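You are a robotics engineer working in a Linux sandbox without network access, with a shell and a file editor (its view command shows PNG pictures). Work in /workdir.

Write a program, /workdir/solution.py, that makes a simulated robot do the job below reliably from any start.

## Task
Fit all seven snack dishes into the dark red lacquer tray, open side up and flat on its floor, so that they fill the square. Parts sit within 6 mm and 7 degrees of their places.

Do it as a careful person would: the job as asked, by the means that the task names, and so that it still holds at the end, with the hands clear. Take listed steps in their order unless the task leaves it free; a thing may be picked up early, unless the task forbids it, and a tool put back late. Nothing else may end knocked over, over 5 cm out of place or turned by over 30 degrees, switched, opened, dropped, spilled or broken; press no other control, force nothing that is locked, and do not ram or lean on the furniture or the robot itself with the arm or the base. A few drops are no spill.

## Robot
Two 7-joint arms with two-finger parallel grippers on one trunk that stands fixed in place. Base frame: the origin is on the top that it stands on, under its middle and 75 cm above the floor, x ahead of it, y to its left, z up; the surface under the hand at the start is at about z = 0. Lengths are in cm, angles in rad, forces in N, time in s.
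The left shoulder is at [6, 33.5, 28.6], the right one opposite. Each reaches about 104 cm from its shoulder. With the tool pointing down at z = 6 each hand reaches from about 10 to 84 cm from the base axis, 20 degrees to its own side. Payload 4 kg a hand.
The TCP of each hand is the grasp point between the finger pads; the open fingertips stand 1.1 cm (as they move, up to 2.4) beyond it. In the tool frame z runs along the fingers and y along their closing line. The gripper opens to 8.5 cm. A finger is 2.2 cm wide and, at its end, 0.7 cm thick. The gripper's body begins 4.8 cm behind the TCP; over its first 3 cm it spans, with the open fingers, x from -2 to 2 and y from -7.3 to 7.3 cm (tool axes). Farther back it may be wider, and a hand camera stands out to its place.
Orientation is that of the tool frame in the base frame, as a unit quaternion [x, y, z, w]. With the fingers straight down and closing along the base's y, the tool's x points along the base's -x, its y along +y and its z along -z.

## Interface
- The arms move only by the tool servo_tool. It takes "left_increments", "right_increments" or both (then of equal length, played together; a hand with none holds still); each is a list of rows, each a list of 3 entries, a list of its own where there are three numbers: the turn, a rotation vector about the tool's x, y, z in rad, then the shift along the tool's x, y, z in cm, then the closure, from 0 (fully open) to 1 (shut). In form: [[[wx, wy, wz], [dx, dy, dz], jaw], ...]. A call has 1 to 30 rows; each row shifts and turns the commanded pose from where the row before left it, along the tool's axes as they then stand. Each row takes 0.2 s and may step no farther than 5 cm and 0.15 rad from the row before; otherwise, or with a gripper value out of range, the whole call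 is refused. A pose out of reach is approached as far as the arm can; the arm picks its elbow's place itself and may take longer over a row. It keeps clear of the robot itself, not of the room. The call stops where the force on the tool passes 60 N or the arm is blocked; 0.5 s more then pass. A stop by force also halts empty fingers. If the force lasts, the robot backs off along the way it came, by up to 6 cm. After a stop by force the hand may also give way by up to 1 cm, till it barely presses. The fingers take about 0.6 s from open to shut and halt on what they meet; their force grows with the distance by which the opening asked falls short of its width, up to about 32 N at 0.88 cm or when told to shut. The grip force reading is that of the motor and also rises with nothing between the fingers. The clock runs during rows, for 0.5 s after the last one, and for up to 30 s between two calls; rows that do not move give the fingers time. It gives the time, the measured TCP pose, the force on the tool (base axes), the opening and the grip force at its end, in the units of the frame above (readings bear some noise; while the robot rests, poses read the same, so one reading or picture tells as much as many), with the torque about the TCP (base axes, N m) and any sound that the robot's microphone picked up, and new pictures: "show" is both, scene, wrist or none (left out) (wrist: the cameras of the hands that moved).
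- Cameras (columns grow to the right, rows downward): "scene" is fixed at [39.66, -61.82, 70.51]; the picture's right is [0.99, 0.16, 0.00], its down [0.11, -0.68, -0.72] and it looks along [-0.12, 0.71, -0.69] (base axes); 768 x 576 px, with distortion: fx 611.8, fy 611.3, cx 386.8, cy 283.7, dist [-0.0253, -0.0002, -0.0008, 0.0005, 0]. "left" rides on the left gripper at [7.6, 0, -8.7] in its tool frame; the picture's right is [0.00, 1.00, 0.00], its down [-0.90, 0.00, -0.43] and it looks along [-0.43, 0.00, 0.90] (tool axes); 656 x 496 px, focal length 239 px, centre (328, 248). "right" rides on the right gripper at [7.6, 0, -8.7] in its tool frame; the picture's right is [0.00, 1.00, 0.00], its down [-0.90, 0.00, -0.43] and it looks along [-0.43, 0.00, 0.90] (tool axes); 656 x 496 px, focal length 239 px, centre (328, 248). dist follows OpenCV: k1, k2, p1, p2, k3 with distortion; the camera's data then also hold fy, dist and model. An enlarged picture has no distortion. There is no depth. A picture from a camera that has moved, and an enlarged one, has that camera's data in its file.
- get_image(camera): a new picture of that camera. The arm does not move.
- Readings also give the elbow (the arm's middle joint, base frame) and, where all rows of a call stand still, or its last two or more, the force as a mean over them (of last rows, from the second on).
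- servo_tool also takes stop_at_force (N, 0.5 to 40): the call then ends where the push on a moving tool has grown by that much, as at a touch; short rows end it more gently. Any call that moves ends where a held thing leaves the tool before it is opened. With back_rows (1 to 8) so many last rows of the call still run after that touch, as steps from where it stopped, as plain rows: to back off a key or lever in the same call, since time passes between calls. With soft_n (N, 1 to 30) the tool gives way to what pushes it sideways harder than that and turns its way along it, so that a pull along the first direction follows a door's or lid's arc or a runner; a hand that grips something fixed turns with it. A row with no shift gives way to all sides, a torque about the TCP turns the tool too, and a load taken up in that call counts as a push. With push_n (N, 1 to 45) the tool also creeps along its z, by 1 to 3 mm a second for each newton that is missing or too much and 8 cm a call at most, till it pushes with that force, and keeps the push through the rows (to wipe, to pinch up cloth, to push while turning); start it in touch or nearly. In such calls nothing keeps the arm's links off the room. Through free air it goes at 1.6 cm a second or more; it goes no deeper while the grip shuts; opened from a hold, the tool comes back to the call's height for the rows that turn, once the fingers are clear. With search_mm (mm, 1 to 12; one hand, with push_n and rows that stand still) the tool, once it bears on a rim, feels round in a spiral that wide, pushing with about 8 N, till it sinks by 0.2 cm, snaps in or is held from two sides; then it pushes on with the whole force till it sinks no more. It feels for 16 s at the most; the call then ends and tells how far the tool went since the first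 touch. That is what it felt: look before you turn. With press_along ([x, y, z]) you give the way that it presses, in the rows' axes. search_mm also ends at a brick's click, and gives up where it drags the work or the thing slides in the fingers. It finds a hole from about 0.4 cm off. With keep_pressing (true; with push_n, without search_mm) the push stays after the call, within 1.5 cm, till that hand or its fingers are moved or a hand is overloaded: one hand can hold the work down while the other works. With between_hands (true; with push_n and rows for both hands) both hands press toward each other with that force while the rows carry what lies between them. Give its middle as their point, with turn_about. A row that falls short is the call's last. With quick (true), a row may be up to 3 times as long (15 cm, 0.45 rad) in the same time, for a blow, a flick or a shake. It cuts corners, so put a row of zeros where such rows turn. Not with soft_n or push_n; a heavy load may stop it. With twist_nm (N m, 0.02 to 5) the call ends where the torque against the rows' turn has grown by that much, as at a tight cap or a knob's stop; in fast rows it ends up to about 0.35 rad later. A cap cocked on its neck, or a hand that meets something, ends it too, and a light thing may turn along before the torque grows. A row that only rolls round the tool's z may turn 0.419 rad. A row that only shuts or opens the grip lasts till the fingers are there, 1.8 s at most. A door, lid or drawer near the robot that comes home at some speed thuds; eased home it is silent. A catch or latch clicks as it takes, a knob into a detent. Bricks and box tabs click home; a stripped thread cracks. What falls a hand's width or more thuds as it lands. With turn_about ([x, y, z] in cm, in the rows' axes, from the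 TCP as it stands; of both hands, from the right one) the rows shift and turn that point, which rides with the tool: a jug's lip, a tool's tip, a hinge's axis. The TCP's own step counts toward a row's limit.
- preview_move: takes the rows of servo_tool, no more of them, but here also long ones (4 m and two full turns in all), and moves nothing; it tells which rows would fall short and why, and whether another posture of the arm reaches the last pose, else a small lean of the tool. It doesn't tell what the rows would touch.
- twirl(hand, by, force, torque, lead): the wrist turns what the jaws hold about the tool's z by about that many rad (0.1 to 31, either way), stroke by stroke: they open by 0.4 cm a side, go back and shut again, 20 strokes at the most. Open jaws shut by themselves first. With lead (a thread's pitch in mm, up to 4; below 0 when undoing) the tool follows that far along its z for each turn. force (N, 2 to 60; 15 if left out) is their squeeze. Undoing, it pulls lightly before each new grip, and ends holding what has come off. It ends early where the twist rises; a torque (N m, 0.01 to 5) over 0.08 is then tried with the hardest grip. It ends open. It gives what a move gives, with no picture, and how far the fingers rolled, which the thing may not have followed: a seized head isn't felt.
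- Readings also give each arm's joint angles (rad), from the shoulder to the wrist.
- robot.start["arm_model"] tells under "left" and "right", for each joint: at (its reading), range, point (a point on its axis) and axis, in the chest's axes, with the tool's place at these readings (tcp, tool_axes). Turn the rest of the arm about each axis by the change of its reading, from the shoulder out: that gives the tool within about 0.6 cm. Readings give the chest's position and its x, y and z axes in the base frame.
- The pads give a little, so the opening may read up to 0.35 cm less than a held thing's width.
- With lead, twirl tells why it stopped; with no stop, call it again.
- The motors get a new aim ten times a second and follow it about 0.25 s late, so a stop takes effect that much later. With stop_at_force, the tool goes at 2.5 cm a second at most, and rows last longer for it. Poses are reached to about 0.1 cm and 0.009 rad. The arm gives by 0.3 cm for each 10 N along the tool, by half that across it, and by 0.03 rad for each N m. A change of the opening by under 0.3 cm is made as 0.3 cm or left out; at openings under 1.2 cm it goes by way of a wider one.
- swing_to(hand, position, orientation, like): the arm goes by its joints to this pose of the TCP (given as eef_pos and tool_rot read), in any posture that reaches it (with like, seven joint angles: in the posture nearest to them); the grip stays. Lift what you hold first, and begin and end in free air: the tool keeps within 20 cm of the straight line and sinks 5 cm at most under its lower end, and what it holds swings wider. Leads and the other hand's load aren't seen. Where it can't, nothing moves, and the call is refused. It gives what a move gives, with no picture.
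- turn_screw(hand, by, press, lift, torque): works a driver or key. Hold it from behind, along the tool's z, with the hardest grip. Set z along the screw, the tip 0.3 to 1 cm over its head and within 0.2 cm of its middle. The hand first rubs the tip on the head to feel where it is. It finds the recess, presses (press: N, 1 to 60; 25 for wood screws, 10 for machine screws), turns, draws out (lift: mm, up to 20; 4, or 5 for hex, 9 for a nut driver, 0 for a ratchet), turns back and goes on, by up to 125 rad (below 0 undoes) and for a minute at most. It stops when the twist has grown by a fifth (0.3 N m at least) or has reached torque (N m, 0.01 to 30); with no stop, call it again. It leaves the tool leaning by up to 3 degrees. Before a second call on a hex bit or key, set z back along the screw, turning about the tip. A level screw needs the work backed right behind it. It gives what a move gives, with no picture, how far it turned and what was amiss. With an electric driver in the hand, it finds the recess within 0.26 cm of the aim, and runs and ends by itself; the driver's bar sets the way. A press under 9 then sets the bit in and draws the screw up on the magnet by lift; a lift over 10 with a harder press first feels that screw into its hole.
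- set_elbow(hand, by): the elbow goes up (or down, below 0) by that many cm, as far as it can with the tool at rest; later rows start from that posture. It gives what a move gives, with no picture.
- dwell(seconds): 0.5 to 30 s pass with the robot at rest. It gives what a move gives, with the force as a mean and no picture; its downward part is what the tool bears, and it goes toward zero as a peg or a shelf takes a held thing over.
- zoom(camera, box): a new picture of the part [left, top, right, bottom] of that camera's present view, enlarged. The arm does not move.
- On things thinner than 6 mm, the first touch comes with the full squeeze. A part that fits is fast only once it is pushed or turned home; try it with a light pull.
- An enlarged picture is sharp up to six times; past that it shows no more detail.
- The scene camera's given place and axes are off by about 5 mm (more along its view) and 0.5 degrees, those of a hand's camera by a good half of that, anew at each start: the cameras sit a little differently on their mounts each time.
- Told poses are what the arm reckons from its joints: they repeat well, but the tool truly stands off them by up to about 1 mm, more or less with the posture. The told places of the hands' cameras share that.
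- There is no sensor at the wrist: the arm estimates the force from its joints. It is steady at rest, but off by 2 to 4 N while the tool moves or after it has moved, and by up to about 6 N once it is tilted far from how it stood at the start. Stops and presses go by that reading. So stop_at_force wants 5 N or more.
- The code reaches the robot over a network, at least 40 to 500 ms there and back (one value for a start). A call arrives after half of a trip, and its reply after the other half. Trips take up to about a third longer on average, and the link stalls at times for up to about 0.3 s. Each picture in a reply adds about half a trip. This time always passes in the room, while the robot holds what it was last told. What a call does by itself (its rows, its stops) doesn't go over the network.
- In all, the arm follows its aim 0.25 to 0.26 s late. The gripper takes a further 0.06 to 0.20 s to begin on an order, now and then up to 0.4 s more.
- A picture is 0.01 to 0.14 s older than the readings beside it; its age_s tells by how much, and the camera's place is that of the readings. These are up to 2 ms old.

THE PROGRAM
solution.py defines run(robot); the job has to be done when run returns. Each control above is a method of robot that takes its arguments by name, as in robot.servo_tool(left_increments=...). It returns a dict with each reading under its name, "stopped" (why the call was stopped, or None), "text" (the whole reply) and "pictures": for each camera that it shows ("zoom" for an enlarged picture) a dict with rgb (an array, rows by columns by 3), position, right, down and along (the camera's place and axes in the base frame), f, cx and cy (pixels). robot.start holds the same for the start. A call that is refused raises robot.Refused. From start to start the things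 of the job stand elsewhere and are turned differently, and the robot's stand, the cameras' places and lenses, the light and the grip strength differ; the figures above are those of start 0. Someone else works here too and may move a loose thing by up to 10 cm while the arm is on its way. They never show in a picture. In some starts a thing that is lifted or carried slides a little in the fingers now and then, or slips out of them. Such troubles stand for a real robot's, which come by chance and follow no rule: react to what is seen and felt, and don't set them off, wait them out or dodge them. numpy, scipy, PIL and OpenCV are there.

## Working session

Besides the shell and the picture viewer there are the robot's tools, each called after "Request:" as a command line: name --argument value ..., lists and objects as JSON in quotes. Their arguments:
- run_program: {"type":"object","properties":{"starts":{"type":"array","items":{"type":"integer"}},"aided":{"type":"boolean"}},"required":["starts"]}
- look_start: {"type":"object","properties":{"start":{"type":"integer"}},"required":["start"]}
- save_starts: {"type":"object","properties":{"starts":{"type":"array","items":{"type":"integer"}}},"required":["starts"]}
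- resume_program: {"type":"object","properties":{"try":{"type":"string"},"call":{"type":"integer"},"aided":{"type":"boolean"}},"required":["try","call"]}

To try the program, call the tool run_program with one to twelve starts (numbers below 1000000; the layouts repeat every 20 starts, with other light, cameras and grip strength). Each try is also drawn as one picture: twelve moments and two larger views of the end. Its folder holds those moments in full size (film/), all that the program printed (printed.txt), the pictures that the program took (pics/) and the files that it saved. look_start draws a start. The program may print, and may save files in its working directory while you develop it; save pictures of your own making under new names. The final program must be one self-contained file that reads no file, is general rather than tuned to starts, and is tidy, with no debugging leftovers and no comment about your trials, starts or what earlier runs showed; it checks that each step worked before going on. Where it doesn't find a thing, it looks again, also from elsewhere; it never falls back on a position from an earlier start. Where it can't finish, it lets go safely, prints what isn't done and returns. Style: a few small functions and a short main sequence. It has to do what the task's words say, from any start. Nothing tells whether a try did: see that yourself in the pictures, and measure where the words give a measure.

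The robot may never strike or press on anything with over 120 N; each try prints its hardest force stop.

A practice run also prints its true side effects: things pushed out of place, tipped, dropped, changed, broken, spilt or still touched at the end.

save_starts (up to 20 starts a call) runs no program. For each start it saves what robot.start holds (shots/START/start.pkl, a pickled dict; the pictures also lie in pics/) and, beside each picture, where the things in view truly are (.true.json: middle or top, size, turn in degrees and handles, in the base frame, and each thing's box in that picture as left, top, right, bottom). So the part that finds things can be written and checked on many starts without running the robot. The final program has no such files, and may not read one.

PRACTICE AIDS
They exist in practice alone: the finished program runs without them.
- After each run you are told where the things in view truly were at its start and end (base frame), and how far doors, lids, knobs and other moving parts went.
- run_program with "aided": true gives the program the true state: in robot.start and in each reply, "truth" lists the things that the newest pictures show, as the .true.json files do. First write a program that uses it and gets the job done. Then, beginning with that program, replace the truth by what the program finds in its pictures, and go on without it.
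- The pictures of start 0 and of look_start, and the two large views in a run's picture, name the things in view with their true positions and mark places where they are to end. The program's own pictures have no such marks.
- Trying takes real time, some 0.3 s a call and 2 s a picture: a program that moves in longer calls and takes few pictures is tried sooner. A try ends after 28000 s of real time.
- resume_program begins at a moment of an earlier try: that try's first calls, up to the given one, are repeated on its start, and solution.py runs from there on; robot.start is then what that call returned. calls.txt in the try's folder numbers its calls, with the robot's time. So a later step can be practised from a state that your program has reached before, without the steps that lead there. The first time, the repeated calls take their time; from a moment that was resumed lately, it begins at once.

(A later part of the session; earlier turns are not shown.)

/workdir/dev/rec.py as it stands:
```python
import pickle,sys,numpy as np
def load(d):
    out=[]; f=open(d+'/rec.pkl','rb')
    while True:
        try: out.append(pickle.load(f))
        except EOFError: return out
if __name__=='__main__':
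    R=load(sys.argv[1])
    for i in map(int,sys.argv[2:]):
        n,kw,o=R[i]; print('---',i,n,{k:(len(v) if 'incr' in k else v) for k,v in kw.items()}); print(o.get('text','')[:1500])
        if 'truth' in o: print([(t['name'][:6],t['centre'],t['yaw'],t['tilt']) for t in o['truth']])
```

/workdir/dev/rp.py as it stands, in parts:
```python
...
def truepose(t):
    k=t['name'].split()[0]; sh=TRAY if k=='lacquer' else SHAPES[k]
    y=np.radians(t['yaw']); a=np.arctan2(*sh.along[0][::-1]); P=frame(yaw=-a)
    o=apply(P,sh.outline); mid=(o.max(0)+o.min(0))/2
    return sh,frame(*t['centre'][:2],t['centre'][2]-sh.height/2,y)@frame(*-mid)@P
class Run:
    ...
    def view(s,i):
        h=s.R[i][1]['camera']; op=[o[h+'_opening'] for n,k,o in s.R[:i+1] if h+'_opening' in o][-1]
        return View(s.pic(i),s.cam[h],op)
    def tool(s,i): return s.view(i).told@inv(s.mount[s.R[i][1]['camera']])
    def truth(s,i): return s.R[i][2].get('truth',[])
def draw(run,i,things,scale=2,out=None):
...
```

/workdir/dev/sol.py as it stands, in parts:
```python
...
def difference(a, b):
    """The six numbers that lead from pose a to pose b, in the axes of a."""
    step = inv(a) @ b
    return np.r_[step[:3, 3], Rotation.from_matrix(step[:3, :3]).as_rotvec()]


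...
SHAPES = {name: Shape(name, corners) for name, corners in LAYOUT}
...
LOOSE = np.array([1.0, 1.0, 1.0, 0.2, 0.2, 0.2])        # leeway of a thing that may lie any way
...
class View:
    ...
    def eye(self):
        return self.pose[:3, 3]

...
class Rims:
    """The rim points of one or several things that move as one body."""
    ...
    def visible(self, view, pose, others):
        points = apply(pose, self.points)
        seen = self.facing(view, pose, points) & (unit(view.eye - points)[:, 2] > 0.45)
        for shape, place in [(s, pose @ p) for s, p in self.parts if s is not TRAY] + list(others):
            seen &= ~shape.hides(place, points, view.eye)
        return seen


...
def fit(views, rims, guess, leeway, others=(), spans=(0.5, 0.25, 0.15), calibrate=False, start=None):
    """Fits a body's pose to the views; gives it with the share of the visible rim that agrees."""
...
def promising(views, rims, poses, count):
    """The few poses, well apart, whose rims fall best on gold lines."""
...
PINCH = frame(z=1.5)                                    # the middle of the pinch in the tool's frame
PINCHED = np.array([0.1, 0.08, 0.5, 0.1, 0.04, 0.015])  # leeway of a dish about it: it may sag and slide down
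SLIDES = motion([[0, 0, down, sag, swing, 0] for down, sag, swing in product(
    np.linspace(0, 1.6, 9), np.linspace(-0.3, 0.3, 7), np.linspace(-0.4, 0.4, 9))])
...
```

```bash
cd /workdir/dev; sed -n 860,1347p final.py
```

```text
class Dish:
    """A dish that is not in its place."""

    def __init__(self, shape, pose):
        self.shape, self.pose = shape, pose


def in_place(slot, pose, reach=0.47):
    """Whether a dish at this pose in the tray lies flat on its floor, well within what is allowed."""
    shape, seats = SLOTS[slot]
    errors = [difference(frame(*seat[:2, 3] / SPREAD, TRAY_FLOOR, heading(seat)), pose) for seat in seats]
    return (any(norm(error[:2]) < reach and abs(error[5]) < 0.08 for error in errors)
            and abs(shape.heights(pose) - TRAY_FLOOR).max() < 0.5)


class Table:
    """What is known of the tray and the dishes. `placed` holds, by slot, poses in the tray."""

    def __init__(self):
        self.tray, self.loose, self.placed, self.lost, self.disturbed = None, [], {}, [], False
        self.cells = at_height(np.mgrid[-12:90:3, -54:84:3].reshape(2, -1).T, DISH_HEIGHT)
        self.unsearched = np.ones(len(self.cells))

    def contents(self, tray=np.eye(4), but=None):
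        return [(SLOTS[slot][0], tray @ pose) for slot, pose in self.placed.items() if slot != but]

    def dishes(self, but=None):
        """Shape and pose of all known dishes but one, which is given as a loose dish or as a slot."""
        return [(dish.shape, dish.pose) for dish in self.loose if dish is not but] + self.contents(self.tray, but)

    def things(self, but=None):
        return self.dishes(but) + ([] if self.tray is None else [(TRAY, self.tray)])

    def missing(self):
        return list((Counter(shape for shape, _ in SLOTS) - Counter(shape for shape, _ in self.dishes())).elements())

    def in_the_way(self, dish):
        """Whether a loose dish lies in the tray or on something."""
        return dish.shape.heights(dish.pose).max() > 0.45

    def interest(self):
        """How much it is worth to look at each cell."""
        middle = (35, 0) if self.tray is None else self.tray[:2, 3]
        return self.unsearched * np.exp(-(norm(self.cells[:, :2] - middle - (8, 8), axis=1) / 36) ** 4)

    def lose(self, shape, pose):
        """Notes where a thing was last seen, so that the search looks there first."""
        self.unsearched += 5 * np.exp(-(norm(self.cells - pose[:3, 3], axis=1) / 10) ** 2)
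        self.lost.append((shape, pose))

    def take_out(self, slot):
        """Counts a placed dish as loose again."""
        self.loose.append(Dish(SLOTS[slot][0], self.tray @ self.placed.pop(slot)))

    def add(self, shape, pose):
        """Takes in a find, unless it is a dish that is known already."""
        if shape not in self.missing() or among(shape, pose, self.dishes()):
            return
        for slot in set(range(len(SLOTS))) - set(self.placed):
            if SLOTS[slot][0] is shape and self.tray is not None and in_place(slot, inv(self.tray) @ pose):
                self.placed[slot] = levelled(inv(self.tray) @ pose, TRAY_FLOOR)
                return
        self.loose.append(Dish(shape, pose))

    def track_tray(self, view, held=()):
        """Fits the tray with all that sits in it, seeking it anew if need be; tells whether it is seen."""
        rims, others = Rims([(TRAY, np.eye(4)), *self.contents()]), [(d.shape, d.pose) for d in self.loose] + list(held)
        leeway = FLAT if view.camera.calibrated else ROUGH
        if self.tray is not None:
            pose, share = fit([view], rims, self.tray, STEADY if held else leeway, others)
            if share > LIKELY:
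                self.tray = levelled(pose, 0)
                return True
            pose, share = fit([view], Rims([(TRAY, np.eye(4))]), self.tray, STEADY, self.dishes())
            if share > LIKELY and not held:
                self.disturbed = True
                return True
        found = detect(view, TRAY, 0, leeway, others, self.contents())
        if not found or found[0][0] < LIKELY:
            return False
        turns = [levelled(found[0][1], 0) @ frame(yaw=turn * np.pi / 2) for turn in range(4)]
        self.tray = turns[0] if self.tray is None else max(turns, key=lambda pose: pose[:3, 0] @ self.tray[:3, 0])
        return True

    def refit(self, view, shape, pose, but, spans=(0.5, 0.25, 0.15)):
        """A dish's pose in this view, and whether it is there: True, False, or None if the view cannot tell."""
        rims, others = Rims([(shape, np.eye(4))]), self.dishes(but)
        shown = rims.visible(view, pose, others).mean()
        if shown < 0.3 or norm(view.eye[:2] - pose[:2, 3]) > max(0.88 * view.eye[2], 18):
            return pose, None
        fitted, share = fit([view], rims, pose, FLAT, others, spans)
        return (fitted, True) if share > LIKELY else (pose, False if shown > 0.6 and share < 0.5 else None)

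    def track_loose(self, view, dish):
        """Refits a loose dish, or drops it from the list if it has gone; tells whether it is seen."""
        dish.pose, there = self.refit(view, dish.shape, dish.pose, dish)
        if there is False:
            self.loose.remove(dish)
            self.lose(dish.shape, dish.pose)
        return there

    def track_placed(self, view, slot):
        shape = SLOTS[slot][0]
        pose, there = self.refit(view, shape, self.tray @ self.placed[slot], slot, FINE)
        self.placed[slot] = levelled(inv(self.tray) @ pose, TRAY_FLOOR)
        if there is False and not self.missing():   # a missing dish may lie on top of this one
            del self.placed[slot]
            self.lose(shape, pose)
        elif not in_place(slot, self.placed[slot]):
            self.take_out(slot)

    def find(self, view, levels=(0, TRAY_FLOOR)):
        """Seeks the missing dishes, standing on the top or in the tray."""
        for slot, (shape, seats) in enumerate(SLOTS):
            if TRAY_FLOOR in levels and slot not in self.placed and any(shape is lost for lost, _ in self.lost):
                pose, there = self.refit(view, shape, self.tray @ seats[0], None, FINE)
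                if there and right_colour(view, shape, pose):
                    self.add(shape, levelled(pose, TRAY_FLOOR))
        for shape, level in product(dict.fromkeys(self.missing()), levels):
            for share, pose in detect(view, shape, level) if shape in self.missing() else ():
                if share > SURE and (TRAY.distance(self.tray, pose[None, :3, 3])[0] < 0) == (level > 0):
                    self.add(shape, levelled(pose, level))

    def update(self, view):
        """Takes in all that a view with an empty hand shows; tells whether the tray is seen."""
        self.unsearched[view.shows(self.cells) & (unit(view.eye - self.cells)[:, 2] > 0.8)] *= 0.2
        tray_seen = self.track_tray(view)
        if view.camera.calibrated:
            for dish in list(self.loose):
                self.track_loose(view, dish)
            for slot in list(self.placed) if tray_seen else ():
                self.track_placed(view, slot)
            self.find(view, (0, TRAY_FLOOR) if tray_seen else (0,))
        return tray_seen


# ---------------------------------------------------------------- the job

PINCH = frame(z=1.5)                                    # the middle of the pinch in the tool's frame
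PINCHED = np.array([0.1, 0.08, 0.5, 0.1, 0.04, 0.015])  # leeway of a dish about it: it may sag and slide down
SLIDES = motion([[0, 0, down, sag, swing, 0] for down, sag, swing in product(
    np.linspace(0, 1.6, 9), np.linspace(-0.3, 0.3, 7), np.linspace(-0.4, 0.4, 9))])
TOPPLED = 0.55                                          # agreement that shows a dish on its side
ROUNDS = 30


class GiveUp(Exception):
    """The job cannot be finished."""


class Job:
    """The robot at work. One arm is out at a time; `load` is the shape in its hand with its pose there."""

    def __init__(self, robot):
        self.room, self.table = Room(), Table()
        self.arms = [Arm(robot, hand, self.room) for hand in ("right", "left")]
        self.room.posts = np.array([(0, 0, 5.5)] + [(*arm.shoulder[:2], 4.8) for arm in self.arms])
        self.arm, self.load, self.gripped, self.penalties = self.arms[0], None, None, defaultdict(float)
        for arm in self.arms:
            view = View(robot.start["pictures"][arm.hand], arm.camera, arm.opening)
            self.room.add(view)
            self.table.track_tray(view)
            arm.set_jaw(AJAR)
        self.arms[1].park()
        self.arm.ready()

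    def use(self, arm):
        """Brings this arm out and the other one back."""
        if arm is not self.arm:
            self.arm.rise(21)
            self.arm.park()
            self.arm = arm
            arm.ready()

    # ---- looking

    def survey(self):
        view = self.arm.look()
        self.table.update(view)
        self.room.add(view, self.table.things())
        return view

    def look_round(self, point, count=2, aside=0):
        """Pictures of a place from above, a quarter turn apart."""
        views = []
        for pose in vantages(self.arm, point, count, aside):
            self.arm.travel(pose)
            views.append(self.arm.look())
        return views

    def calibrate(self):
        """Finds how the camera sits on the hand, from three views of the tray."""
        camera, table = self.arm.camera, self.table
        views = self.look_round(table.tray[:3, 3], 3)
        table.track_tray(views[-1])
        pose, share = fit(views, Rims([(TRAY, np.eye(4)), *table.contents()]), table.tray, FLAT,
                          spans=(0.9, 0.5, 0.3, 0.15), calibrate=True)
        camera.calibrated, camera.tries = share > max(SURE - 0.05 * camera.tries, LIKELY), camera.tries + 1
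        if not camera.calibrated:
            camera.error = np.eye(4)
            table.lose(TRAY, table.tray)
            self.look_further()
            return
        for view in views:
            table.update(view)
            self.room.add(view, table.things())

    def look_further(self):
        """Looks from where the most is to be gained."""
        poses = np.vstack([viewpoints(point, 24)[::2] for point in product(range(5, 75, 10), range(-35, 75, 10))])
        cells = apply(inv(poses), self.table.cells)
        covered = (abs(cells[..., 0] - 5) < 10) & (abs(cells[..., 1]) < 19)
        gain = covered @ (self.table.interest() * (self.table.cells[:, :2] < self.room.walls).all(1))
        scores = np.array([gain / gain.max() - 0.1 * arm.strain(poses) - 0.02 * arm.twist(poses)
                           - 0.4 * (arm is not self.arm) for arm in self.arms])
        arm, best = np.unravel_index(scores.argmax(), scores.shape)
        self.use(self.arms[arm])
        self.arm.travel(poses[best])
        self.survey()

    def look_for_lost(self, shape, pose, all_round):
        """Looks closely where a dish was last seen; it may have fallen and lie tilted."""
        table = self.table
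        views = self.look_round(pose[:3, 3], 4, 12) if all_round else self.look_round(pose[:3, 3])
        for view in views:
            table.track_tray(view)
            table.find(view)
        for seek, enough in ((detect_tilted, 0.78), (detect_toppled, TOPPLED)):
            share, found = seek(views, shape, pose[:3, 3], table.things()) if shape in table.missing() else (0, None)
            if share > enough:
                table.add(shape, found)
        for view in views:
            table.update(view)

    def search(self):
        """Looks from one place after another till all dishes are known, or one that may cover others."""
        table = self.table
        for turn in range(25):
            table.lost = [(shape, pose) for shape, pose in table.lost if shape in table.missing()]
            if table.tray is None:
                self.look_further()
            elif not self.arm.camera.calibrated:
                self.calibrate()
            elif any(map(table.in_the_way, table.loose)) or not (table.missing() or table.disturbed):
                return
            elif not table.missing():
                self.inspect()
            elif table.lost and turn % 6 < 2:
                self.look_for_lost(*table.lost[-1 - turn // 6 % len(table.lost)], turn % 2)
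            else:
                self.look_further()
        raise GiveUp("not found: " + ", ".join(shape.name for shape in table.missing() or [TRAY]))

    def inspect(self):
        """Checks from two sides that all dishes lie flat and in their places."""
        table = self.table
        views = self.look_round(table.tray[:3, 3], 2, 9)
        seen, table.disturbed = all([table.update(view) for view in views]), False
        if not seen:
            table.lose(TRAY, table.tray)
            self.look_further()
            return False
        for slot in list(table.placed):
            shape = SLOTS[slot][0]
            pose, share = fit(views, Rims([(shape, np.eye(4))]), table.tray @ table.placed[slot],
                              LOOSE / 4, table.dishes(slot), FINE)
            if share < 0.6 or not in_place(slot, inv(table.tray) @ pose, 0.55):
                del table.placed[slot]
                table.lose(shape, pose)
        return len(table.placed) == len(SLOTS)

    # ---- deciding

    def pick_costs(self, dish):
        shape, others = dish.shape, self.table.things(but=dish)
        common = GRIPS[shape][1] + finger_costs(shape, dish.pose, others)
        return {arm: common + reach_costs(arm, shape, dish.pose) + self.penalties[arm, shape] for arm in self.arms}

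    def next_step(self):
        """Plans the rest of the job; while the tray is empty, the pattern may lie four ways."""
        table = self.table
        picks = {dish: self.pick_costs(dish) for dish in table.loose}
        urgent = frozenset(filter(table.in_the_way, table.loose))
        trays = [table.tray @ frame(yaw=turn * np.pi / 2) for turn in range(1 if table.placed else 4)]
        plans = [plan(self.arms, self.arm, tray, table.placed, picks, urgent) for tray in trays]
        best = np.argmin([cost for cost, _ in plans])
        table.tray, step = trays[best], plans[best][1][0]
        if step.cost < IMPOSSIBLE and all(gap_between(step.dish.shape, table.tray @ step.seat, other.shape, other.pose) > 0.1
                                          for other in urgent - {step.dish}):
            return step
        arm, costs = min(picks[step.dish].items(), key=lambda item: item[1].min())
        if costs.min() >= IMPOSSIBLE:
            raise GiveUp(f"the {step.dish.shape.name} dish cannot be reached")
        return step._replace(arm=arm, grip=costs.argmin(), seat=None)

    def free_spot(self, lean=np.eye(4)):
        """A pose on the bare top for the held dish, from where it can well be taken to the tray."""
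        (shape, held), arm, table = self.load, self.arm, self.table
        spots = np.array([frame(x, y, 0, turn * np.pi / 4) for x in range(6, 80, 3) for y in range(-42, 70, 3) for turn in range(8)])
        outlines = apply(spots, shape.outline[::3])
        gaps = np.min([other.distance(pose, outlines).min(1) for other, pose in table.things()], axis=0)
        costs = (arm.strain(spots @ lean @ inv(held)) + ramp(gaps, 4, 1.5) + ramp(self.room.clearance(outlines).min(1), 5, 1.5)
                 + ramp(self.room.bare(outlines).mean(1), 0.95, 0.6) + 0.03 * norm(spots[:, :3, 3] - arm.pose[:3, 3], axis=1))
        order = np.argsort(costs)
        order = [i for i in order[:max((costs < IMPOSSIBLE).sum(), 1)][:400:8]
                 if all(gap_between(shape, spots[i], *thing) > 1 for thing in table.things())] or order[:1]
        dishes = [Dish(shape, spots[i]) for i in order]
        later = [plan(self.arms, arm, table.tray, table.placed, {dish: self.pick_costs(dish)})[0] for dish in dishes]
        return dishes[np.argmin(costs[order] + later)].pose

    # ---- handling

    def see_load(self, view):
        """Refits the pinched dish in the tool's frame; tells whether it is seen there."""
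        shape, pinch, gripped = self.load[0], self.arm.pose @ PINCH, inv(PINCH) @ self.gripped
        rims, last = Rims([(shape, gripped)]), self.load_pose() @ inv(gripped)
        fits = [fit([view], rims, pinch, PINCHED, start=start) for start in [last, *promising([view], rims, pinch @ SLIDES, 3)]]
        pose, share = max(fits, key=lambda item: item[1] - 0.03 * norm(difference(last, item[0])))
        if share > 0.6:
            self.load = shape, inv(self.arm.pose) @ pose @ gripped
        return share > 0.6

    def load_pose(self):
        return self.arm.pose @ self.load[1]

    def tool_for(self, pose):
        """The tool pose that brings the pinched dish to this pose."""
        return pose @ inv(self.load[1])

    def pick(self, dish, grip):
        """Pinches a dish and lifts it; tells whether it hangs well in the fingers."""
        arm, table, planned = self.arm, self.table, dish.pose
        if not arm.travel(dish.pose @ frame(z=HOVER) @ grip):
            return False
        self.survey()
        if dish not in table.loose or dish.shape.offset(dish.pose, planned) > 1.5:
            return False
        arm.move(dish.pose @ frame(z=2.7) @ grip)
        if not table.track_loose(arm.look(), dish):
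            self.doubt(dish)
            return False
        arm.move(dish.pose @ frame(z=2.2) @ grip)
        if not arm.feel(dish.pose @ grip, 8):
            self.doubt(dish)
            return False
        arm.set_jaw(SHUT)
        table.loose.remove(dish)
        self.gripped = inv(arm.pose) @ dish.pose
        self.load = dish.shape, self.gripped
        return (arm.holding() and arm.move(raised(arm.aim, CARRY - dish.shape.heights(dish.pose).min()), pace=1.2)
                and self.see_load(arm.look()))

    def doubt(self, dish):
        """Backs off from a dish that is not where it was taken to be."""
        self.arm.move(dish.pose @ frame(z=HOVER) @ inv(dish.pose) @ self.arm.aim)
        if dish in self.table.loose:
            self.table.loose.remove(dish)
            self.table.lose(dish.shape, dish.pose)

    def carry(self, pose):
        """Brings the pinched dish, level and low, over this pose."""
        if self.load_pose()[2, 2] < 0.995 and not self.arm.move(self.tool_for(levelled(self.load_pose(), CARRY))):
            return False
        return self.arm.travel(self.tool_for(levelled(pose, CARRY)), self.load, self.table.dishes())

    def line_up(self, seat):
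        """Holds the pinched dish just over its seat, as seen in one picture with the tray."""
        arm, table = self.arm, self.table
        for slack in np.linspace(1, 2, 6):
            view = arm.look()
            if not self.see_load(view) or not table.track_tray(view, [(self.load[0], self.load_pose())]):
                return False
            goal = self.tool_for(table.tray @ seat @ frame(z=DISH_HEIGHT + 0.5))
            error = difference(arm.aim, goal)
            if not (self.carry(table.tray @ seat) if norm(error[:3]) > 3 else arm.move(goal, pace=1.0)):
                return False
            if norm(error[:3]) < 0.2 * slack and norm(error[3:]) < 0.02 * slack:
                return True
        return False

    def place(self, slot, seat):
        """Carries the dish to its slot and sets it down; lets go only if it stands on the tray's floor."""
        arm, table, shape = self.arm, self.table, self.load[0]
        neighbours = [(other, table.placed.get(key, seats[0])) for key, (other, seats) in enumerate(SLOTS) if key != slot]
        seat = best_seat(shape, seat, neighbours)
        if not self.carry(table.tray @ seat):
            return False
        for _ in range(3):
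            if not self.line_up(seat):
                return False
            arm.feel(self.tool_for(table.tray @ seat @ frame(z=-0.2)), 6)
            seen = self.see_load(arm.look())
            pose = inv(table.tray) @ self.load_pose()
            if seen and shape.heights(pose).max() < TRAY_FLOOR + 1.2:
                table.placed[slot] = levelled(pose, TRAY_FLOOR)
                self.let_go()
                self.survey()
                return slot in table.placed
            if not arm.move(raised(arm.aim, CARRY - shape.heights(pose).min()), pace=1.0):
                return False
        return False

    def let_go(self):
        self.load = None
        self.arm.set_jaw(AJAR)
        self.arm.move(raised(self.arm.aim, HOVER), pace=1.5)

    def put_aside(self):
        """Sets the dish down on the bare top if it is still in the fingers, and notes where to seek it."""
        arm, shape = self.arm, self.load[0]
        arm.set_jaw(SHUT)
        if arm.holding():
            spot = self.free_spot()
            arm.move(raised(arm.aim, max(CARRY - shape.heights(self.load_pose()).min(), 0)), pace=1.0)
            self.carry(spot)
        if arm.holding():
            self.see_load(arm.look())
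            arm.feel(self.tool_for(levelled(self.load_pose(), -0.5)), 7)
        self.table.lose(shape, self.load_pose())
        self.let_go()

    def turn_up(self, dish):
        """Lifts a dish that stands on its side, and lets it tip onto its underside on the bare top."""
        shape, table, tools = dish.shape, self.table, grips_across(dish.shape, dish.pose)
        self.use(min(self.arms, key=lambda arm: arm.strain(tools).min() + (arm is not self.arm)))
        table.loose.remove(dish)
        share, spot = detect_toppled(self.look_round(dish.pose[:3, 3], 4, 12), shape, dish.pose[:3, 3], table.things())
        arm, tools = self.arm, grips_across(shape, spot)
        costs = arm.strain(tools) + 0.1 * np.arange(len(tools))
        if share < TOPPLED:
            table.lose(shape, dish.pose)
            return
        if costs.min() >= IMPOSSIBLE:
            raise GiveUp(f"the {shape.name} dish stands on its side out of reach")
        arm.jaw, tool = WIDE, tools[costs.argmin()]
        if arm.travel(tool @ frame(z=-HOVER)) and arm.move(tool @ frame(z=-2.5)) and arm.feel(tool, 8):
            arm.set_jaw(SHUT)
        if abs(arm.opening - DISH_HEIGHT) < 0.6:
            self.load = shape, inv(arm.pose) @ spot
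            lean = motion(np.r_[0, 0, 0, 0.8 * unit(np.cross(spot[2, :3], [0, 0, 1]))])
            lean = raised(lean, -shape.heights(lean).min())
            spot = self.free_spot(lean)
            arm.move(raised(arm.aim, CARRY), pace=1.2)
            arm.travel(self.tool_for(raised(spot @ lean, CARRY)), self.load)
            arm.feel(self.tool_for(raised(spot @ lean, -0.5)), 6)
        self.load = None
        arm.set_jaw(WIDE)
        arm.move(arm.aim @ frame(z=-HOVER), pace=0.5)
        arm.set_jaw(AJAR)
        table.lose(shape, spot)

    def transfer(self, step):
        """Takes one dish to its slot or, if that cannot be done in one go, to a better place on the top."""
        self.use(step.arm)
        if not self.arm.camera.calibrated:
            return
        grips = GRIPS[step.dish.shape][0]
        done = self.pick(step.dish, grips[step.grip]) and step.seat is not None
        if done:
            done = self.place(step.slot, step.seat)
            self.table.disturbed |= not done
        if self.load:
            self.put_aside()
        if not done:
            key = step.arm, step.dish.shape
            self.penalties[key] += (0.4 + self.penalties[key]) * (norm(grips - grips[step.grip], axis=(1, 2)) < 1)


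def run(robot):
    job = Job(robot)
    try:
        for _ in range(ROUNDS):
            job.search()
            upright = [dish for dish in job.table.loose if dish.pose[2, 2] < 0.3]
            if upright:
                job.turn_up(upright[0])
            elif job.table.loose:
                job.transfer(job.next_step())
            elif job.inspect():
                print("Done: all seven dishes sit in the tray.")
                break
        else:
            raise GiveUp("too many attempts failed")
    except (GiveUp, robot.Refused) as reason:
        if job.load:
            job.put_aside()
        print(f"Not done: {len(job.table.placed)} of {len(SLOTS)} dishes sit in the tray; {reason}.")
    job.arm.rise(21)
```

```bash
cd /workdir/dev; cat devtail.py; cat lg.sh; ls /workdir | head -50; ls /workdir/*/020_start118* | head -30
```

```text
import pickle as _pickle, time as _time
DROP = 0.0
RESUME = '016_start3'
_F = []
_N = [0, 0.0]
def _fmt(a):
    if isinstance(a, np.ndarray): return np.array2string(a, precision=3, suppress_small=True, max_line_width=250)
    if isinstance(a, (float, np.floating)): return '%.3f' % a
    return str(a).replace('np.float64', '')
def LOG(*a):
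    if not _F: _F.append(open('log.txt', 'w'))
    _F[0].write('%d|%.0f ' % tuple(_N) + ' '.join(map(_fmt, a)) + '\n'); _F[0].flush()
class WRAP:
    def restart(s, r):
        if not r.start.get('time', 0): return r.start
        st = dict(_pickle.load(open('/workdir/runs/' + RESUME + '/rec.pkl', 'rb'))[2]); Z = [0, 0, 0]
        now = r.dwell(seconds=.5)
        for h in sorted(('left', 'right'), key=lambda h: now[h + '_eef_pos'][2]):
            r.servo_tool(**{h + '_increments': [[Z, [0, 0, -3 * (now[h + '_eef_pos'][2] < 12)], .79]] * 3})
            r.swing_to(hand=h, position=st[h + '_eef_pos'], orientation=st[h + '_tool_rot'], like=st[h + '_joint angles'])
        st.update(r.servo_tool(left_increments=[[Z, Z, 0]], right_increments=[[Z, Z, 0]]))
        st['pictures'] = {h: r.get_image(camera=h)['pictures'][h] for h in ('left', 'right')}
        return st
    def __init__(s, r): s.r, s.start, s.Refused, s.rec = r, s.restart(r), r.Refused, open('rec.pkl', 'wb'); s.keep('start', {}, s.start); s.held = None; s.drops = 0; s.rng = np.random.default_rng(int(abs(s.start['left_eef_pos'][0] * 100 + s.start['pictures']['left']['rgb'][:9].sum())))
    def job(s):
        import sys
        f = sys._getframe()
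        while not isinstance(f.f_locals.get('job'), Job): f = f.f_back
        return f.f_locals['job']
    def keep(s, name, kw, o):
        o = dict(o)
        if 'pictures' in o: o['pictures'] = {k: {a: b for a, b in p.items() if a != 'rgb'} for k, p in o['pictures'].items()}
        _pickle.dump((name, kw, o), s.rec); s.rec.flush()
    def __getattr__(s, name):
        def call(**kw):
            if DROP and name == 'servo_tool' and 'stop_at_force' not in kw:
                key = [k for k in kw if 'incr' in k][0]; rows = kw[key]; h = key.split('_')[0]
                n = s.rng.integers(1, len(rows) + 1); Z = [0, 0, 0]; hit = s.rng.random() < DROP
                if DROP < 0 and s.held == h and s.job().load:
                    job = s.job(); P = job.arm.aim; hit = False
                    fine = [[list(np.array(r[0]) / 4), list(np.array(r[1]) / 4), r[2]] for r in rows for _ in range(4)]
                    for k, r in enumerate(fine[:100]):
                        P = P @ motion(r[1] + r[0]); c = (P @ job.load[1])[None, :3, 3]
                        d = min([TRAY.distance(job.table.tray, c)[0] + 9 * (s.rng.random() < .7)] + [9], key=abs)
                        e = min([sh.distance(p, c)[0] for sh, p in job.table.dishes()] + [9])
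                        if (abs(d) < .5 or 0 < e < 1.2) and c[0, 2] > 4.3 and s.drops < 6 and s.rng.random() < -DROP:
                            hit = True; rows = rows[:k // 4] + fine[k // 4 * 4:k + 1]; n = len(rows); s.drops += 1; break
                if rows[-1][2] == 1 and s.held == h and sum(norm(r[1]) for r in rows) > .5 and hit:
                    s.held = None
                    LOG('DROP injected after row', n, len(rows))
                    raw(**{key: rows[:n] + [[Z, Z, .8]] * 4})
                    o = dict(raw(**{key: [[Z, Z, 1.0]]})); o['stopped'] = 'dropped'
                    s.held = None
                    return o
                o = raw(**kw); s.held = h if rows[-1][2] == 1 and .18 < o[h + '_opening'] < .7 else None
                return o
            return raw(**kw)
        def raw(**kw):
            _N[0] += 1
            try: o = getattr(s.r, name)(**kw)
            except s.Refused as e:
                LOG('REFUSED', name, e); s.keep(name, kw, {'refused': str(e)}); raise
            _N[1] = o.get('time', _N[1]); s.keep(name, kw, o)
            if o.get('stopped'): LOG('STOPPED', name, o['stopped'])
            if 'sound' in o or 'heard' in o.get('text', ''): LOG('SOUND', o.get('sound'))
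            return o
        return call

_init = Job.__init__
def _seeded(self, robot):
    _init(self, robot)
    if not robot.r.start.get('time', 0): return
    import re
    log = open('/workdir/runs/' + RESUME + '/log.txt').read()
    for arm in self.arms:
        for m in re.finditer(r'calibrate %s \S+ \[.*?\] \[(.*?)\]' % arm.hand, log):
            arm.camera.error, arm.camera.calibrated = motion([float(x) for x in m[1].split()]), True
    def truepose(t):
        k = t['name'].split()[0]; sh = TRAY if k == 'lacquer' else SHAPES[k]
        P = frame(yaw=-np.arctan2(*sh.along[0][::-1])); o = apply(P, sh.outline); mid = (o.max(0) + o.min(0)) / 2
        return sh, frame(*t['centre'][:2], t['centre'][2] - sh.height / 2, np.radians(t['yaw'])) @ frame(*-mid) @ P
    T = [t for t in robot.get_image(camera='scene')['truth'] if 'dish' in t['name'] or 'tray' in t['name']]
    tray = [truepose(t)[1] for t in T if 'tray' in t['name']][0]; tables = []
    for q in range(4):
        tb = Table(); tb.tray = tray @ frame(yaw=q * np.pi / 2); tables.append(tb)
        for t in T:
            if 'dish' in t['name']:
                if t['tilt'] < 1: tb.add(*truepose(t))
                else: tb.lose(truepose(t)[0], frame(*t['centre']))
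    self.table = tb = max(tables, key=lambda tb: len(tb.placed))
    for d in [d for d in tb.loose if d.pose[2, 3] > .5]:
        slot = min((k for k in range(7) if SLOTS[k][0] is d.shape and k not in tb.placed), key=lambda k: d.shape.offset(d.pose, tb.tray @ SLOTS[k][1][0]))
        tb.loose.remove(d); tb.placed[slot] = SLOTS[slot][1][0]
Job.__init__ = _seeded

TOPPLE = []
_place = Job.place
def _topple(self, slot, seat):
    (shape, held), arm = self.load, self.arm
    if shape.name not in TOPPLE: return _place(self, slot, seat)
    TOPPLE.remove(shape.name); poses = []
    for along, normal, reach in zip(shape.along, shape.out, shape.reach):
        rest = motion([0, 0, 0, 1.47, 0, 0]) @ inv(frame(*normal * reach, 1.4, np.arctan2(*along[::-1])))
        z = max(8.3 - (rest @ inv(held))[2, 3], .5)
        poses += [frame(x, y, z, t * np.pi / 6) @ rest for x in range(20, 62, 3) for y in range(-25, 30, 3) for t in range(12)]
    poses = np.array(poses); tools = poses @ inv(held)
    gaps = np.min([o.distance(p, poses[:, :3, 3]) for o, p in self.table.things()], 0)
    d, _, bend, roll, _ = arm.posture(tools); balls = apply(tools, HAND[:, :3])
    costs = (ramp(gaps, 7, 5) + ramp(d, 33, 26) + ramp(d, 64, 70) + ramp(bend, 1.7, 2.05) + ramp(abs(roll), 2.4, 2.9) + poses[:, 2, 3] - 3 * tools[:, 0, 2]
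             + ramp(self.room.clearance(balls, HAND[:, 3]).min(-1), 4, 0.5) + ramp((balls[..., 2] - HAND[:, 3]).min(-1), 2, .8) + .05 * abs(gaps) + ramp(self.room.clearance(poses[:, :3, 3] + [0, 0, 9]), 15, 11))
    k = costs.argmin(); LOG('DROP topple', shape.name, costs[k], poses[k][:3, 3])
    if costs[k] > 50: return _place(self, slot, seat)
    arm.rise(24); j = arm.joints.copy(); up = arm.aim; hi = raised(tools[k], 16)
    try: arm.read(arm.robot.swing_to(hand=arm.hand, position=hi[:3, 3].tolist(), orientation=Rotation.from_matrix(hi[:3, :3]).as_quat().tolist()), hi)
    except arm.robot.Refused: return _place(self, slot, seat)
    arm.move(tools[k]); arm.set_jaw(.6); arm.move(tools[k] @ frame(z=-5)); arm.rise(24); arm.set_jaw(AJAR); arm.ready()
    self.load = None; self.table.lose(shape, poses[k]); return False
Job.place = _topple
#!/bin/bash
# lg.sh RUN from to [exclude]
awk -F'|' -v a=$2 -v b=$3 '$1+0>=a && $1+0<=b' /workdir/runs/$1/log.txt | grep -vE "${4:-  tray|  track|plan|raise}" | sed 's/  */ /g' | cut -c1-${5:-120}
dev
pics
runs
shots
solution.py
src
start0
calls.txt
film
film.png
log.txt
pics
printed.txt
rec.pkl
solution.py
```

```bash
cd /workdir/dev; cat > q1.py <<'E'
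import pickle, sys, numpy as np
from scipy.spatial.transform import Rotation as R
f=open('/workdir/runs/020_start118/rec.pkl','rb'); recs=[]
while True:
    try: recs.append(pickle.load(f))
    except EOFError: break
for i in range(158,182):
    n,kw,o=recs[i]
    T=[t for t in o.get('truth',[]) if 'large' in t['name']]
    print(i,n,o.get('left_eef_pos'),o.get('left_opening'),[(t['centre'],t['yaw'],t['tilt']) for t in T])
E
python3 q1.py; ls /workdir/runs/020_start118/pics | sed -n 1,200p | tr '\n' ' '
```

```text
158 servo_tool [36.28, 12.05, 3.82] 1.8 [([36.9, 16.8, 1.4], -6.0, 0), ([28.7, -10.4, 2.1], 2.0, 0)]
159 servo_tool [36.29, 12.03, 3.83] 0.35 [([36.9, 16.7, 1.4], -6.0, 0), ([28.7, -10.4, 2.1], 2.0, 0)]
160 servo_tool [36.35, 12.06, 9.3] 0.35 [([36.9, 16.8, 6.9], -6.0, 1), ([28.7, -10.4, 2.1], 2.0, 0)]
161 get_image None None [([36.9, 16.8, 6.9], -6.0, 1), ([28.7, -10.4, 2.1], 2.0, 0)]
162 servo_tool [18.12, -5.35, 9.37] 0.35 [([22.9, -5.3, 7.0], -88.0, 1), ([28.7, -10.4, 2.1], 2.0, 0)]
163 get_image None None [([22.9, -5.3, 7.0], -88.0, 1), ([28.7, -10.4, 2.1], 2.0, 0)]
164 servo_tool [18.19, -5.33, 7.79] 0.35 [([23.0, -5.2, 5.4], -88.0, 1), ([28.7, -10.4, 2.1], 2.0, 0)]
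165 get_image None None [([23.0, -5.2, 5.4], -88.0, 1), ([28.7, -10.4, 2.1], 2.0, 0)]
166 servo_tool [18.42, -5.52, 7.16] 0.35 [([22.9, -5.5, 4.3], -88.0, 6), ([28.7, -10.4, 2.1], 2.0, 0)]
167 get_image None None [([22.9, -5.5, 4.3], -88.0, 6), ([28.7, -10.4, 2.1], 2.0, 0)]
168 servo_tool [18.2, -5.33, 7.66] 0.35 [([23.0, -5.2, 5.3], -87.0, 1), ([28.7, -10.4, 2.1], 2.0, 0)]
169 get_image None None [([23.0, -5.2, 5.3], -87.0, 1), ([28.7, -10.4, 2.1], 2.0, 0)]
170 servo_tool [18.37, -5.48, 7.07] 0.35 [([22.9, -5.4, 4.2], -88.0, 6), ([28.7, -10.4, 2.1], 2.0, 0)]
171 get_image None None [([22.9, -5.5, 4.2], -88.0, 6), ([28.7, -10.4, 2.1], 2.0, 0)]
172 servo_tool [18.24, -5.41, 7.72] 0.35 [([23.0, -5.2, 5.3], -88.0, 2), ([28.7, -10.4, 2.1], 2.0, 0)]
173 get_image None None [([23.0, -5.2, 5.3], -88.0, 2), ([28.7, -10.4, 2.1], 2.0, 0)]
174 servo_tool [18.41, -5.53, 7.17] 0.35 [([22.9, -5.5, 4.3], -88.0, 6), ([28.7, -10.4, 2.1], 2.0, 0)]
175 servo_tool [18.4, -5.54, 7.18] 0.35 [([22.9, -5.5, 4.3], -88.0, 6), ([28.7, -10.4, 2.1], 2.0, 0)]
176 servo_tool [18.37, -5.5, 8.7] 0.35 [([22.9, -5.4, 5.8], -88.0, 6), ([28.7, -10.4, 2.1], 2.0, 0)]
177 servo_tool [20.89, -20.93, 8.66] 0.35 [([20.7, -25.5, 5.8], 179.0, 6), ([28.7, -10.4, 2.1], 2.0, 0)]
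178 swing_to [20.9, -20.93, 8.66] 0.35 [([20.7, -25.5, 5.8], 179.0, 6), ([28.7, -10.4, 2.1], 2.0, 0)]
179 get_image None None [([20.7, -25.5, 5.8], 179.0, 6), ([28.7, -10.4, 2.1], 2.0, 0)]
180 servo_tool [20.89, -20.59, 3.79] 0.35 [([20.7, -25.4, 1.4], 179.0, 0), ([28.7, -10.4, 2.1], 2.0, 0)]
181 servo_tool [20.89, -20.59, 3.8] 1.8 [([20.7, -25.4, 1.4], 179.0, 0), ([28.7, -10.4, 2.1], 2.0, 0)]
000_left.json 000_left.png 000_right.json 000_right.png 000_scene.json 000_scene.png 009_right.json 009_right.png 012_right.json 012_right.png 014_right.json 014_right.png 017_right.json 017_right.png 019_right.json 019_right.png 022_right.json 022_right.png 028_right.json 028_right.png 034_right.json 034_right.png 037_right.json 037_right.png 040_right.json 040_right.png 044_right.json 044_right.png 052_left.json 052_left.png 054_left.json 054_left.png 058_left.json 058_left.png 062_left.json 062_left.png 064_left.json 064_left.png 070_left.json 070_left.png 075_left.json 075_left.png 078_left.json 078_left.png 081_left.json 081_left.png 085_left.json 085_left.png 090_left.json 090_left.png 093_left.json 093_left.png 099_left.json 099_left.png 105_left.json 105_left.png 107_left.json 107_left.png 111_left.json 111_left.png 114_left.json 114_left.png 116_left.json 116_left.png 119_left.json 119_left.png 124_left.json 124_left.png 129_left.json 129_left.png 131_left.json 131_left.png 135_left.json 135_left.png 138_left.json 138_left.png 140_left.json 140_left.png 142_left.json 142_left.png 148_left.json 148_left.png 150_left.json 150_left.png 153_left.json 153_left.png 156_left.json 156_left.png 159_left.json 159_left.png 163_left.json 163_left.png 165_left.json 165_left.png 170_left.json 170_left.png 173_left.json 173_left.png 175_left.json 175_left.png 178_left.json 178_left.png 181_left.json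 181_left.png 183_left.json 183_left.png 186_left.json 186_left.png 191_left.json 191_left.png 193_left.json 193_left.png 196_left.json 196_left.png 198_left.json 198_left.png 200_left.json 200_left.png 202_left.json 202_left.png 204_left.json 204_left.png 211_left.json 211_left.png 216_left.json 216_left.png 219_left.json 219_left.png 221_left.json 221_left.png 223_left.json 223_left.png 225_left.json 225_left.png 227_left.json 227_left.png 233_left.json 233_left.png 237_left.json 237_left.png 239_left.json 239_left.png 241_left.json 241_left.png 243_left.json 243_left.png 247_left.json 247_left.png 250_left.json 250_left.png 252_left.json 252_left.png 254_left.json 254_left.png 
```

```bash
cd /workdir/dev; cat rp.py; cat h4.py; cat ../src/h_job.py | sed -n '/def see_load/,/def load_pose/p'; cat k12.py
```

```text
"""replay helpers: views and truth of a run"""
from lib import *
from rec import load
import sol
from sol import *
sol.LOG=lambda *a:None
import re,os
def truepose(t):
    k=t['name'].split()[0]; sh=TRAY if k=='lacquer' else SHAPES[k]
    y=np.radians(t['yaw']); a=np.arctan2(*sh.along[0][::-1]); P=frame(yaw=-a)
    o=apply(P,sh.outline); mid=(o.max(0)+o.min(0))/2
    return sh,frame(*t['centre'][:2],t['centre'][2]-sh.height/2,y)@frame(*-mid)@P
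class Run:
    def __init__(s,d):
        s.d=d if '/' in d else '/workdir/runs/'+d; s.R=load(s.d); s.log=open(s.d+'/log.txt').read()
        s.cam={h:Camera() for h in('left','right')}
        for m in re.finditer(r'calibrate (\w+) \S+ \[.*?\] \[(.*?)\]',s.log): s.cam[m[1]].error=motion([float(x) for x in m[2].split()])
        fs=[f for f in sorted(glob.glob(s.d+'/pics/*.png'),key=lambda f:int(os.path.basename(f).split('_')[0])) if not os.path.basename(f).startswith('000')]
        idx=[i for i,r in enumerate(s.R) if r[0] in('get_image','zoom')]
        s.file=dict(zip(idx,fs[-len(idx):] if "scene" in " ".join(fs) else fs))
        st=s.R[0][2]; s.mount={}
        for h in s.cam:
            P=frame(*st[h+'_eef_pos']); P[:3,:3]=Rotation.from_quat(st[h+'_tool_rot']).as_matrix()
            s.mount[h]=inv(P)@View(dict(st['pictures'][h],rgb=np.zeros((20,20,3),np.uint8)),Camera(),8).told
    def pic(s,i):
        p=dict(list(s.R[i][2]['pictures'].values())[0]); p['rgb']=cv2.imread(s.file[i])[:,:,::-1].copy(); return p
    def view(s,i):
        h=s.R[i][1]['camera']; op=[o[h+'_opening'] for n,k,o in s.R[:i+1] if h+'_opening' in o][-1]
        return View(s.pic(i),s.cam[h],op)
    def tool(s,i): return s.view(i).told@inv(s.mount[s.R[i][1]['camera']])
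    def truth(s,i): return s.R[i][2].get('truth',[])
def draw(run,i,things,scale=2,out=None):
    v=run.view(i); im=cv2.resize(run.pic(i)['rgb'][:,:,::-1],None,fx=scale,fy=scale,interpolation=cv2.INTER_CUBIC)
    for k,(sh,p) in enumerate(things):
        P=apply(p,sh.rim); vis=Rims([(sh,np.eye(4))]).visible(v,p,[])
        for u,ok in zip((v.pixels(P)+.5)*scale-.5,vis):
            if abs(u).max()<5000: cv2.circle(im,tuple(np.round(u*16).astype(int)),16,[(255,0,0),(0,255,0),(255,0,255)][k%3] if ok else (0,0,255),-1,cv2.LINE_AA,4)
    if out: cv2.imwrite(out,im)
    return im
from hand import *
np.set_printoptions(precision=2,suppress=True,linewidth=200)
class J:
    load_pose=Job.load_pose; see_load=Job.see_load
class A: pass
def evaluate(runs,only=None,verbose=False):
    E=[];names=[];jit=[]
    for d in runs:
        r=Run(d)
        for e in pickle.load(open(f'eps_{d}.pkl','rb')):
            sh=SHAPES[e['shape']]
            if only and sh.name not in only: continue
            j=J(); j.arm=A(); j.gripped=e['held']; j.load=sh,e['held']; prev=None
            for i in e['views']:
                v=r.view(i); T=r.tool(i); t=true_of(r,i,sh,T@e['held'])
                if not(.2<v.opening<.6 and t): continue
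                j.arm.pose=T; S=[]; sol.LOG=lambda *a:S.append(a); j.see_load(v); s=S[0][1]; P=j.load_pose()
                err=np.r_[(centre_of(sh,P)-t['centre'])@T[:3,:3],np.degrees(np.arccos(P[2,2]))-t['tilt']]
                dj=np.zeros(6) if prev is None else difference(prev,j.load[1]); prev=j.load[1]
                E.append(np.r_[err,s,np.degrees(norm(dj[3:]))]); names.append(sh.name)
                if verbose and (abs(err[2])>.3 or abs(err[0])>.3 or abs(err[1])>.3 or abs(err[3])>2.5 or s<.8): print(d,i,sh.name,err,round(s,2),S[0][2])
    E=np.array(E); names=np.array(names)
    for n in sorted(set(names)):
        F=E[names==n]; print(n,len(F),'rms',np.sqrt((F[:,:4]**2).mean(0)),'max',abs(F[:,:4]).max(0),'share',F[:,4].mean().round(3),F[:,4].min().round(2),'jitter',np.percentile(F[:,5],[50,75,90,100]))
RUNS='008_start0 008_start2 008_start4 008_start17 013_start1 013_start16 013_start18 013_start19 013_start2 013_start4'.split()
if __name__=='__main__': evaluate(RUNS,sys.argv[1:],True)
    def see_load(self, view):
        """Refits the pinched dish in the tool's frame; tells whether it is seen there."""
        shape, pinch, gripped = self.load[0], self.arm.pose @ PINCH, inv(PINCH) @ self.gripped
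        rims, last = Rims([(shape, gripped)]), self.load_pose() @ inv(gripped)
        fits = [fit([view], rims, pinch, PINCHED, start=start) for start in [last, *promising([view], rims, pinch @ SLIDES, 3)]]
        pose, share = max(fits, key=lambda item: item[1] - 0.03 * norm(difference(last, item[0])))
        LOG('  held', share, difference(pinch, pose), 'SLID' * int(norm(difference(last, pose)[:3]) > 0.3 or share < 0.7))
        if share > 0.6:
            self.load = shape, inv(self.arm.pose) @ pose @ gripped
        return share > 0.6

    def load_pose(self):
"""near-limit statistics over runs"""
from rp import *
import sys
np.set_printoptions(precision=2,suppress=True,linewidth=200)
H=[];D=[];I=[];F=[];G=[];LU=[];mv=[]
for d in sorted(sum((glob.glob(f'/workdir/runs/{a}*') for a in sys.argv[1:]),[])):
    L=open(d+'/log.txt').read(); n=os.path.basename(d)[4:]
    H+=[(float(m[2]),n,m[1]) for m in re.finditer(r'(\d+)\|\d+   held (\S+)',L)]
    I+=[(float(m[2]),n,m[1]) for m in re.finditer(r'(\d+)\|\d+ inspect \d (\S+)',L)]
    D+=[(-float(m[2]),n,m[1]) for m in re.finditer(r'(\d+)\|\d+ down \[.*?\] (\S+)',L)]
    G+=[(float(m[2]),n,m[1]) for m in re.finditer(r'(\d+)\|\d+ calibrate \w+ (\S+)',L)]
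    LU+=[(float(m[2]),n,m[1]) for m in re.finditer(r'(\d+)\|\d+   held .*\n.*tray (\S+) .*\n.*line up',L)]
    R=load(d); prev={}
    for i,(nm,k,o) in enumerate(R):
        for h in('left','right'):
            if h+'_force' in o: F.append((-round(norm(o[h+'_force']),1),n,i))
        for t in o.get('truth',[]):
            if 'dish' not in t['name']:
                if t['name'] in prev and norm(np.subtract(prev[t['name']],t['centre']))>.15: mv.append((n,i,t['name']))
                prev[t['name']]=t['centre']
for nm,X in(('held',H),('inspect',I),('down',D),('calib',G),('lineup tray',LU),('force',F)): print(nm,len(X),[(float(a),b,c) for a,b,c in sorted(X)[:5]])
print('moved',mv)
```

```bash
cd /workdir/dev; cat > q2.py <<'E'
from rp import *
np.set_printoptions(precision=3,suppress=True,linewidth=200)
r=Run('020_start118'); sh=SHAPES['large']
T0=r.tool(161); v=r.view(161)
t=[t for t in r.truth(161) if 'large' in t['name']][0]
gripped=inv(T0)@truepose(t)[1]
# refine the start by a loose fit
P,s=fit([v],Rims([(sh,np.eye(4))]),T0@gripped,LOOSE); gripped=inv(T0)@P; print(s)
for i in (163,165,167,169,171,173):
    v=r.view(i); T=r.tool(i); pinch=T@PINCH; g=inv(PINCH)@gripped; rims=Rims([(sh,g)])
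    fits=[fit([v],rims,pinch,PINCHED,start=st) for st in [pinch,*promising([v],rims,pinch@SLIDES,3)]]
    print(i)
    for p,s in fits: print('   ',round(s,3),difference(pinch,p), rims.visible(v,p,[]).sum())
    if i==165:
        best=max(fits,key=lambda x:x[1])
        draw(r,i,[(sh,fits[0][0]@g),(sh,best[0]@g)],2,'/tmp/q2.png')
E
python3 q2.py
```

```text
1.0
163
    1.0 [-0.007  0.05  -0.108 -0.001  0.032  0.004] 39
    1.0 [-0.01   0.046 -0.123 -0.003  0.032  0.005] 39
    0.826 [ 0.024  0.1    0.287  0.131  0.036 -0.006] 38
    0.761 [ 0.003  0.105  0.088  0.104  0.022 -0.007] 38
165
    0.979 [ 0.021  0.04  -0.217 -0.014  0.019  0.007] 39
    0.979 [ 0.016  0.036 -0.224 -0.016  0.02   0.007] 39
    1.0 [-0.137  0.099 -0.793  0.096 -0.005 -0.003] 37
    0.979 [ 0.02   0.039 -0.184 -0.011  0.02   0.007] 39
167
    0.915 [ 0.06   0.008 -0.226 -0.018  0.011  0.007] 39
    0.872 [ 0.045  0.009 -0.208 -0.015  0.017  0.005] 39
    0.894 [ 0.058  0.014 -0.232 -0.018  0.01   0.006] 39
    0.915 [ 0.06   0.008 -0.226 -0.018  0.011  0.007] 39
169
    0.979 [ 0.021  0.046 -0.147 -0.008  0.017  0.006] 39
    0.979 [ 0.017  0.041 -0.152 -0.009  0.016  0.006] 39
    1.0 [-0.133  0.103 -0.781  0.093 -0.012 -0.003] 37
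    0.979 [ 0.017  0.041 -0.16  -0.009  0.016  0.007] 39
171
    0.936 [ 0.011  0.054 -0.176 -0.011  0.035 -0.002] 39
    0.936 [ 0.009  0.056 -0.167 -0.009  0.037 -0.002] 39
    0.957 [ 0.002  0.057 -0.188 -0.012  0.038 -0.002] 39
    0.936 [ 0.011  0.054 -0.176 -0.011  0.035 -0.002] 39
173
    0.979 [ 0.02   0.045 -0.175 -0.012  0.022  0.006] 39
    0.979 [ 0.023  0.046 -0.181 -0.013  0.02   0.005] 39
    1.0 [-0.129  0.104 -0.696  0.1   -0.001 -0.004] 37
    1.0 [-0.123  0.108 -0.694  0.101 -0.001 -0.004] 37
```

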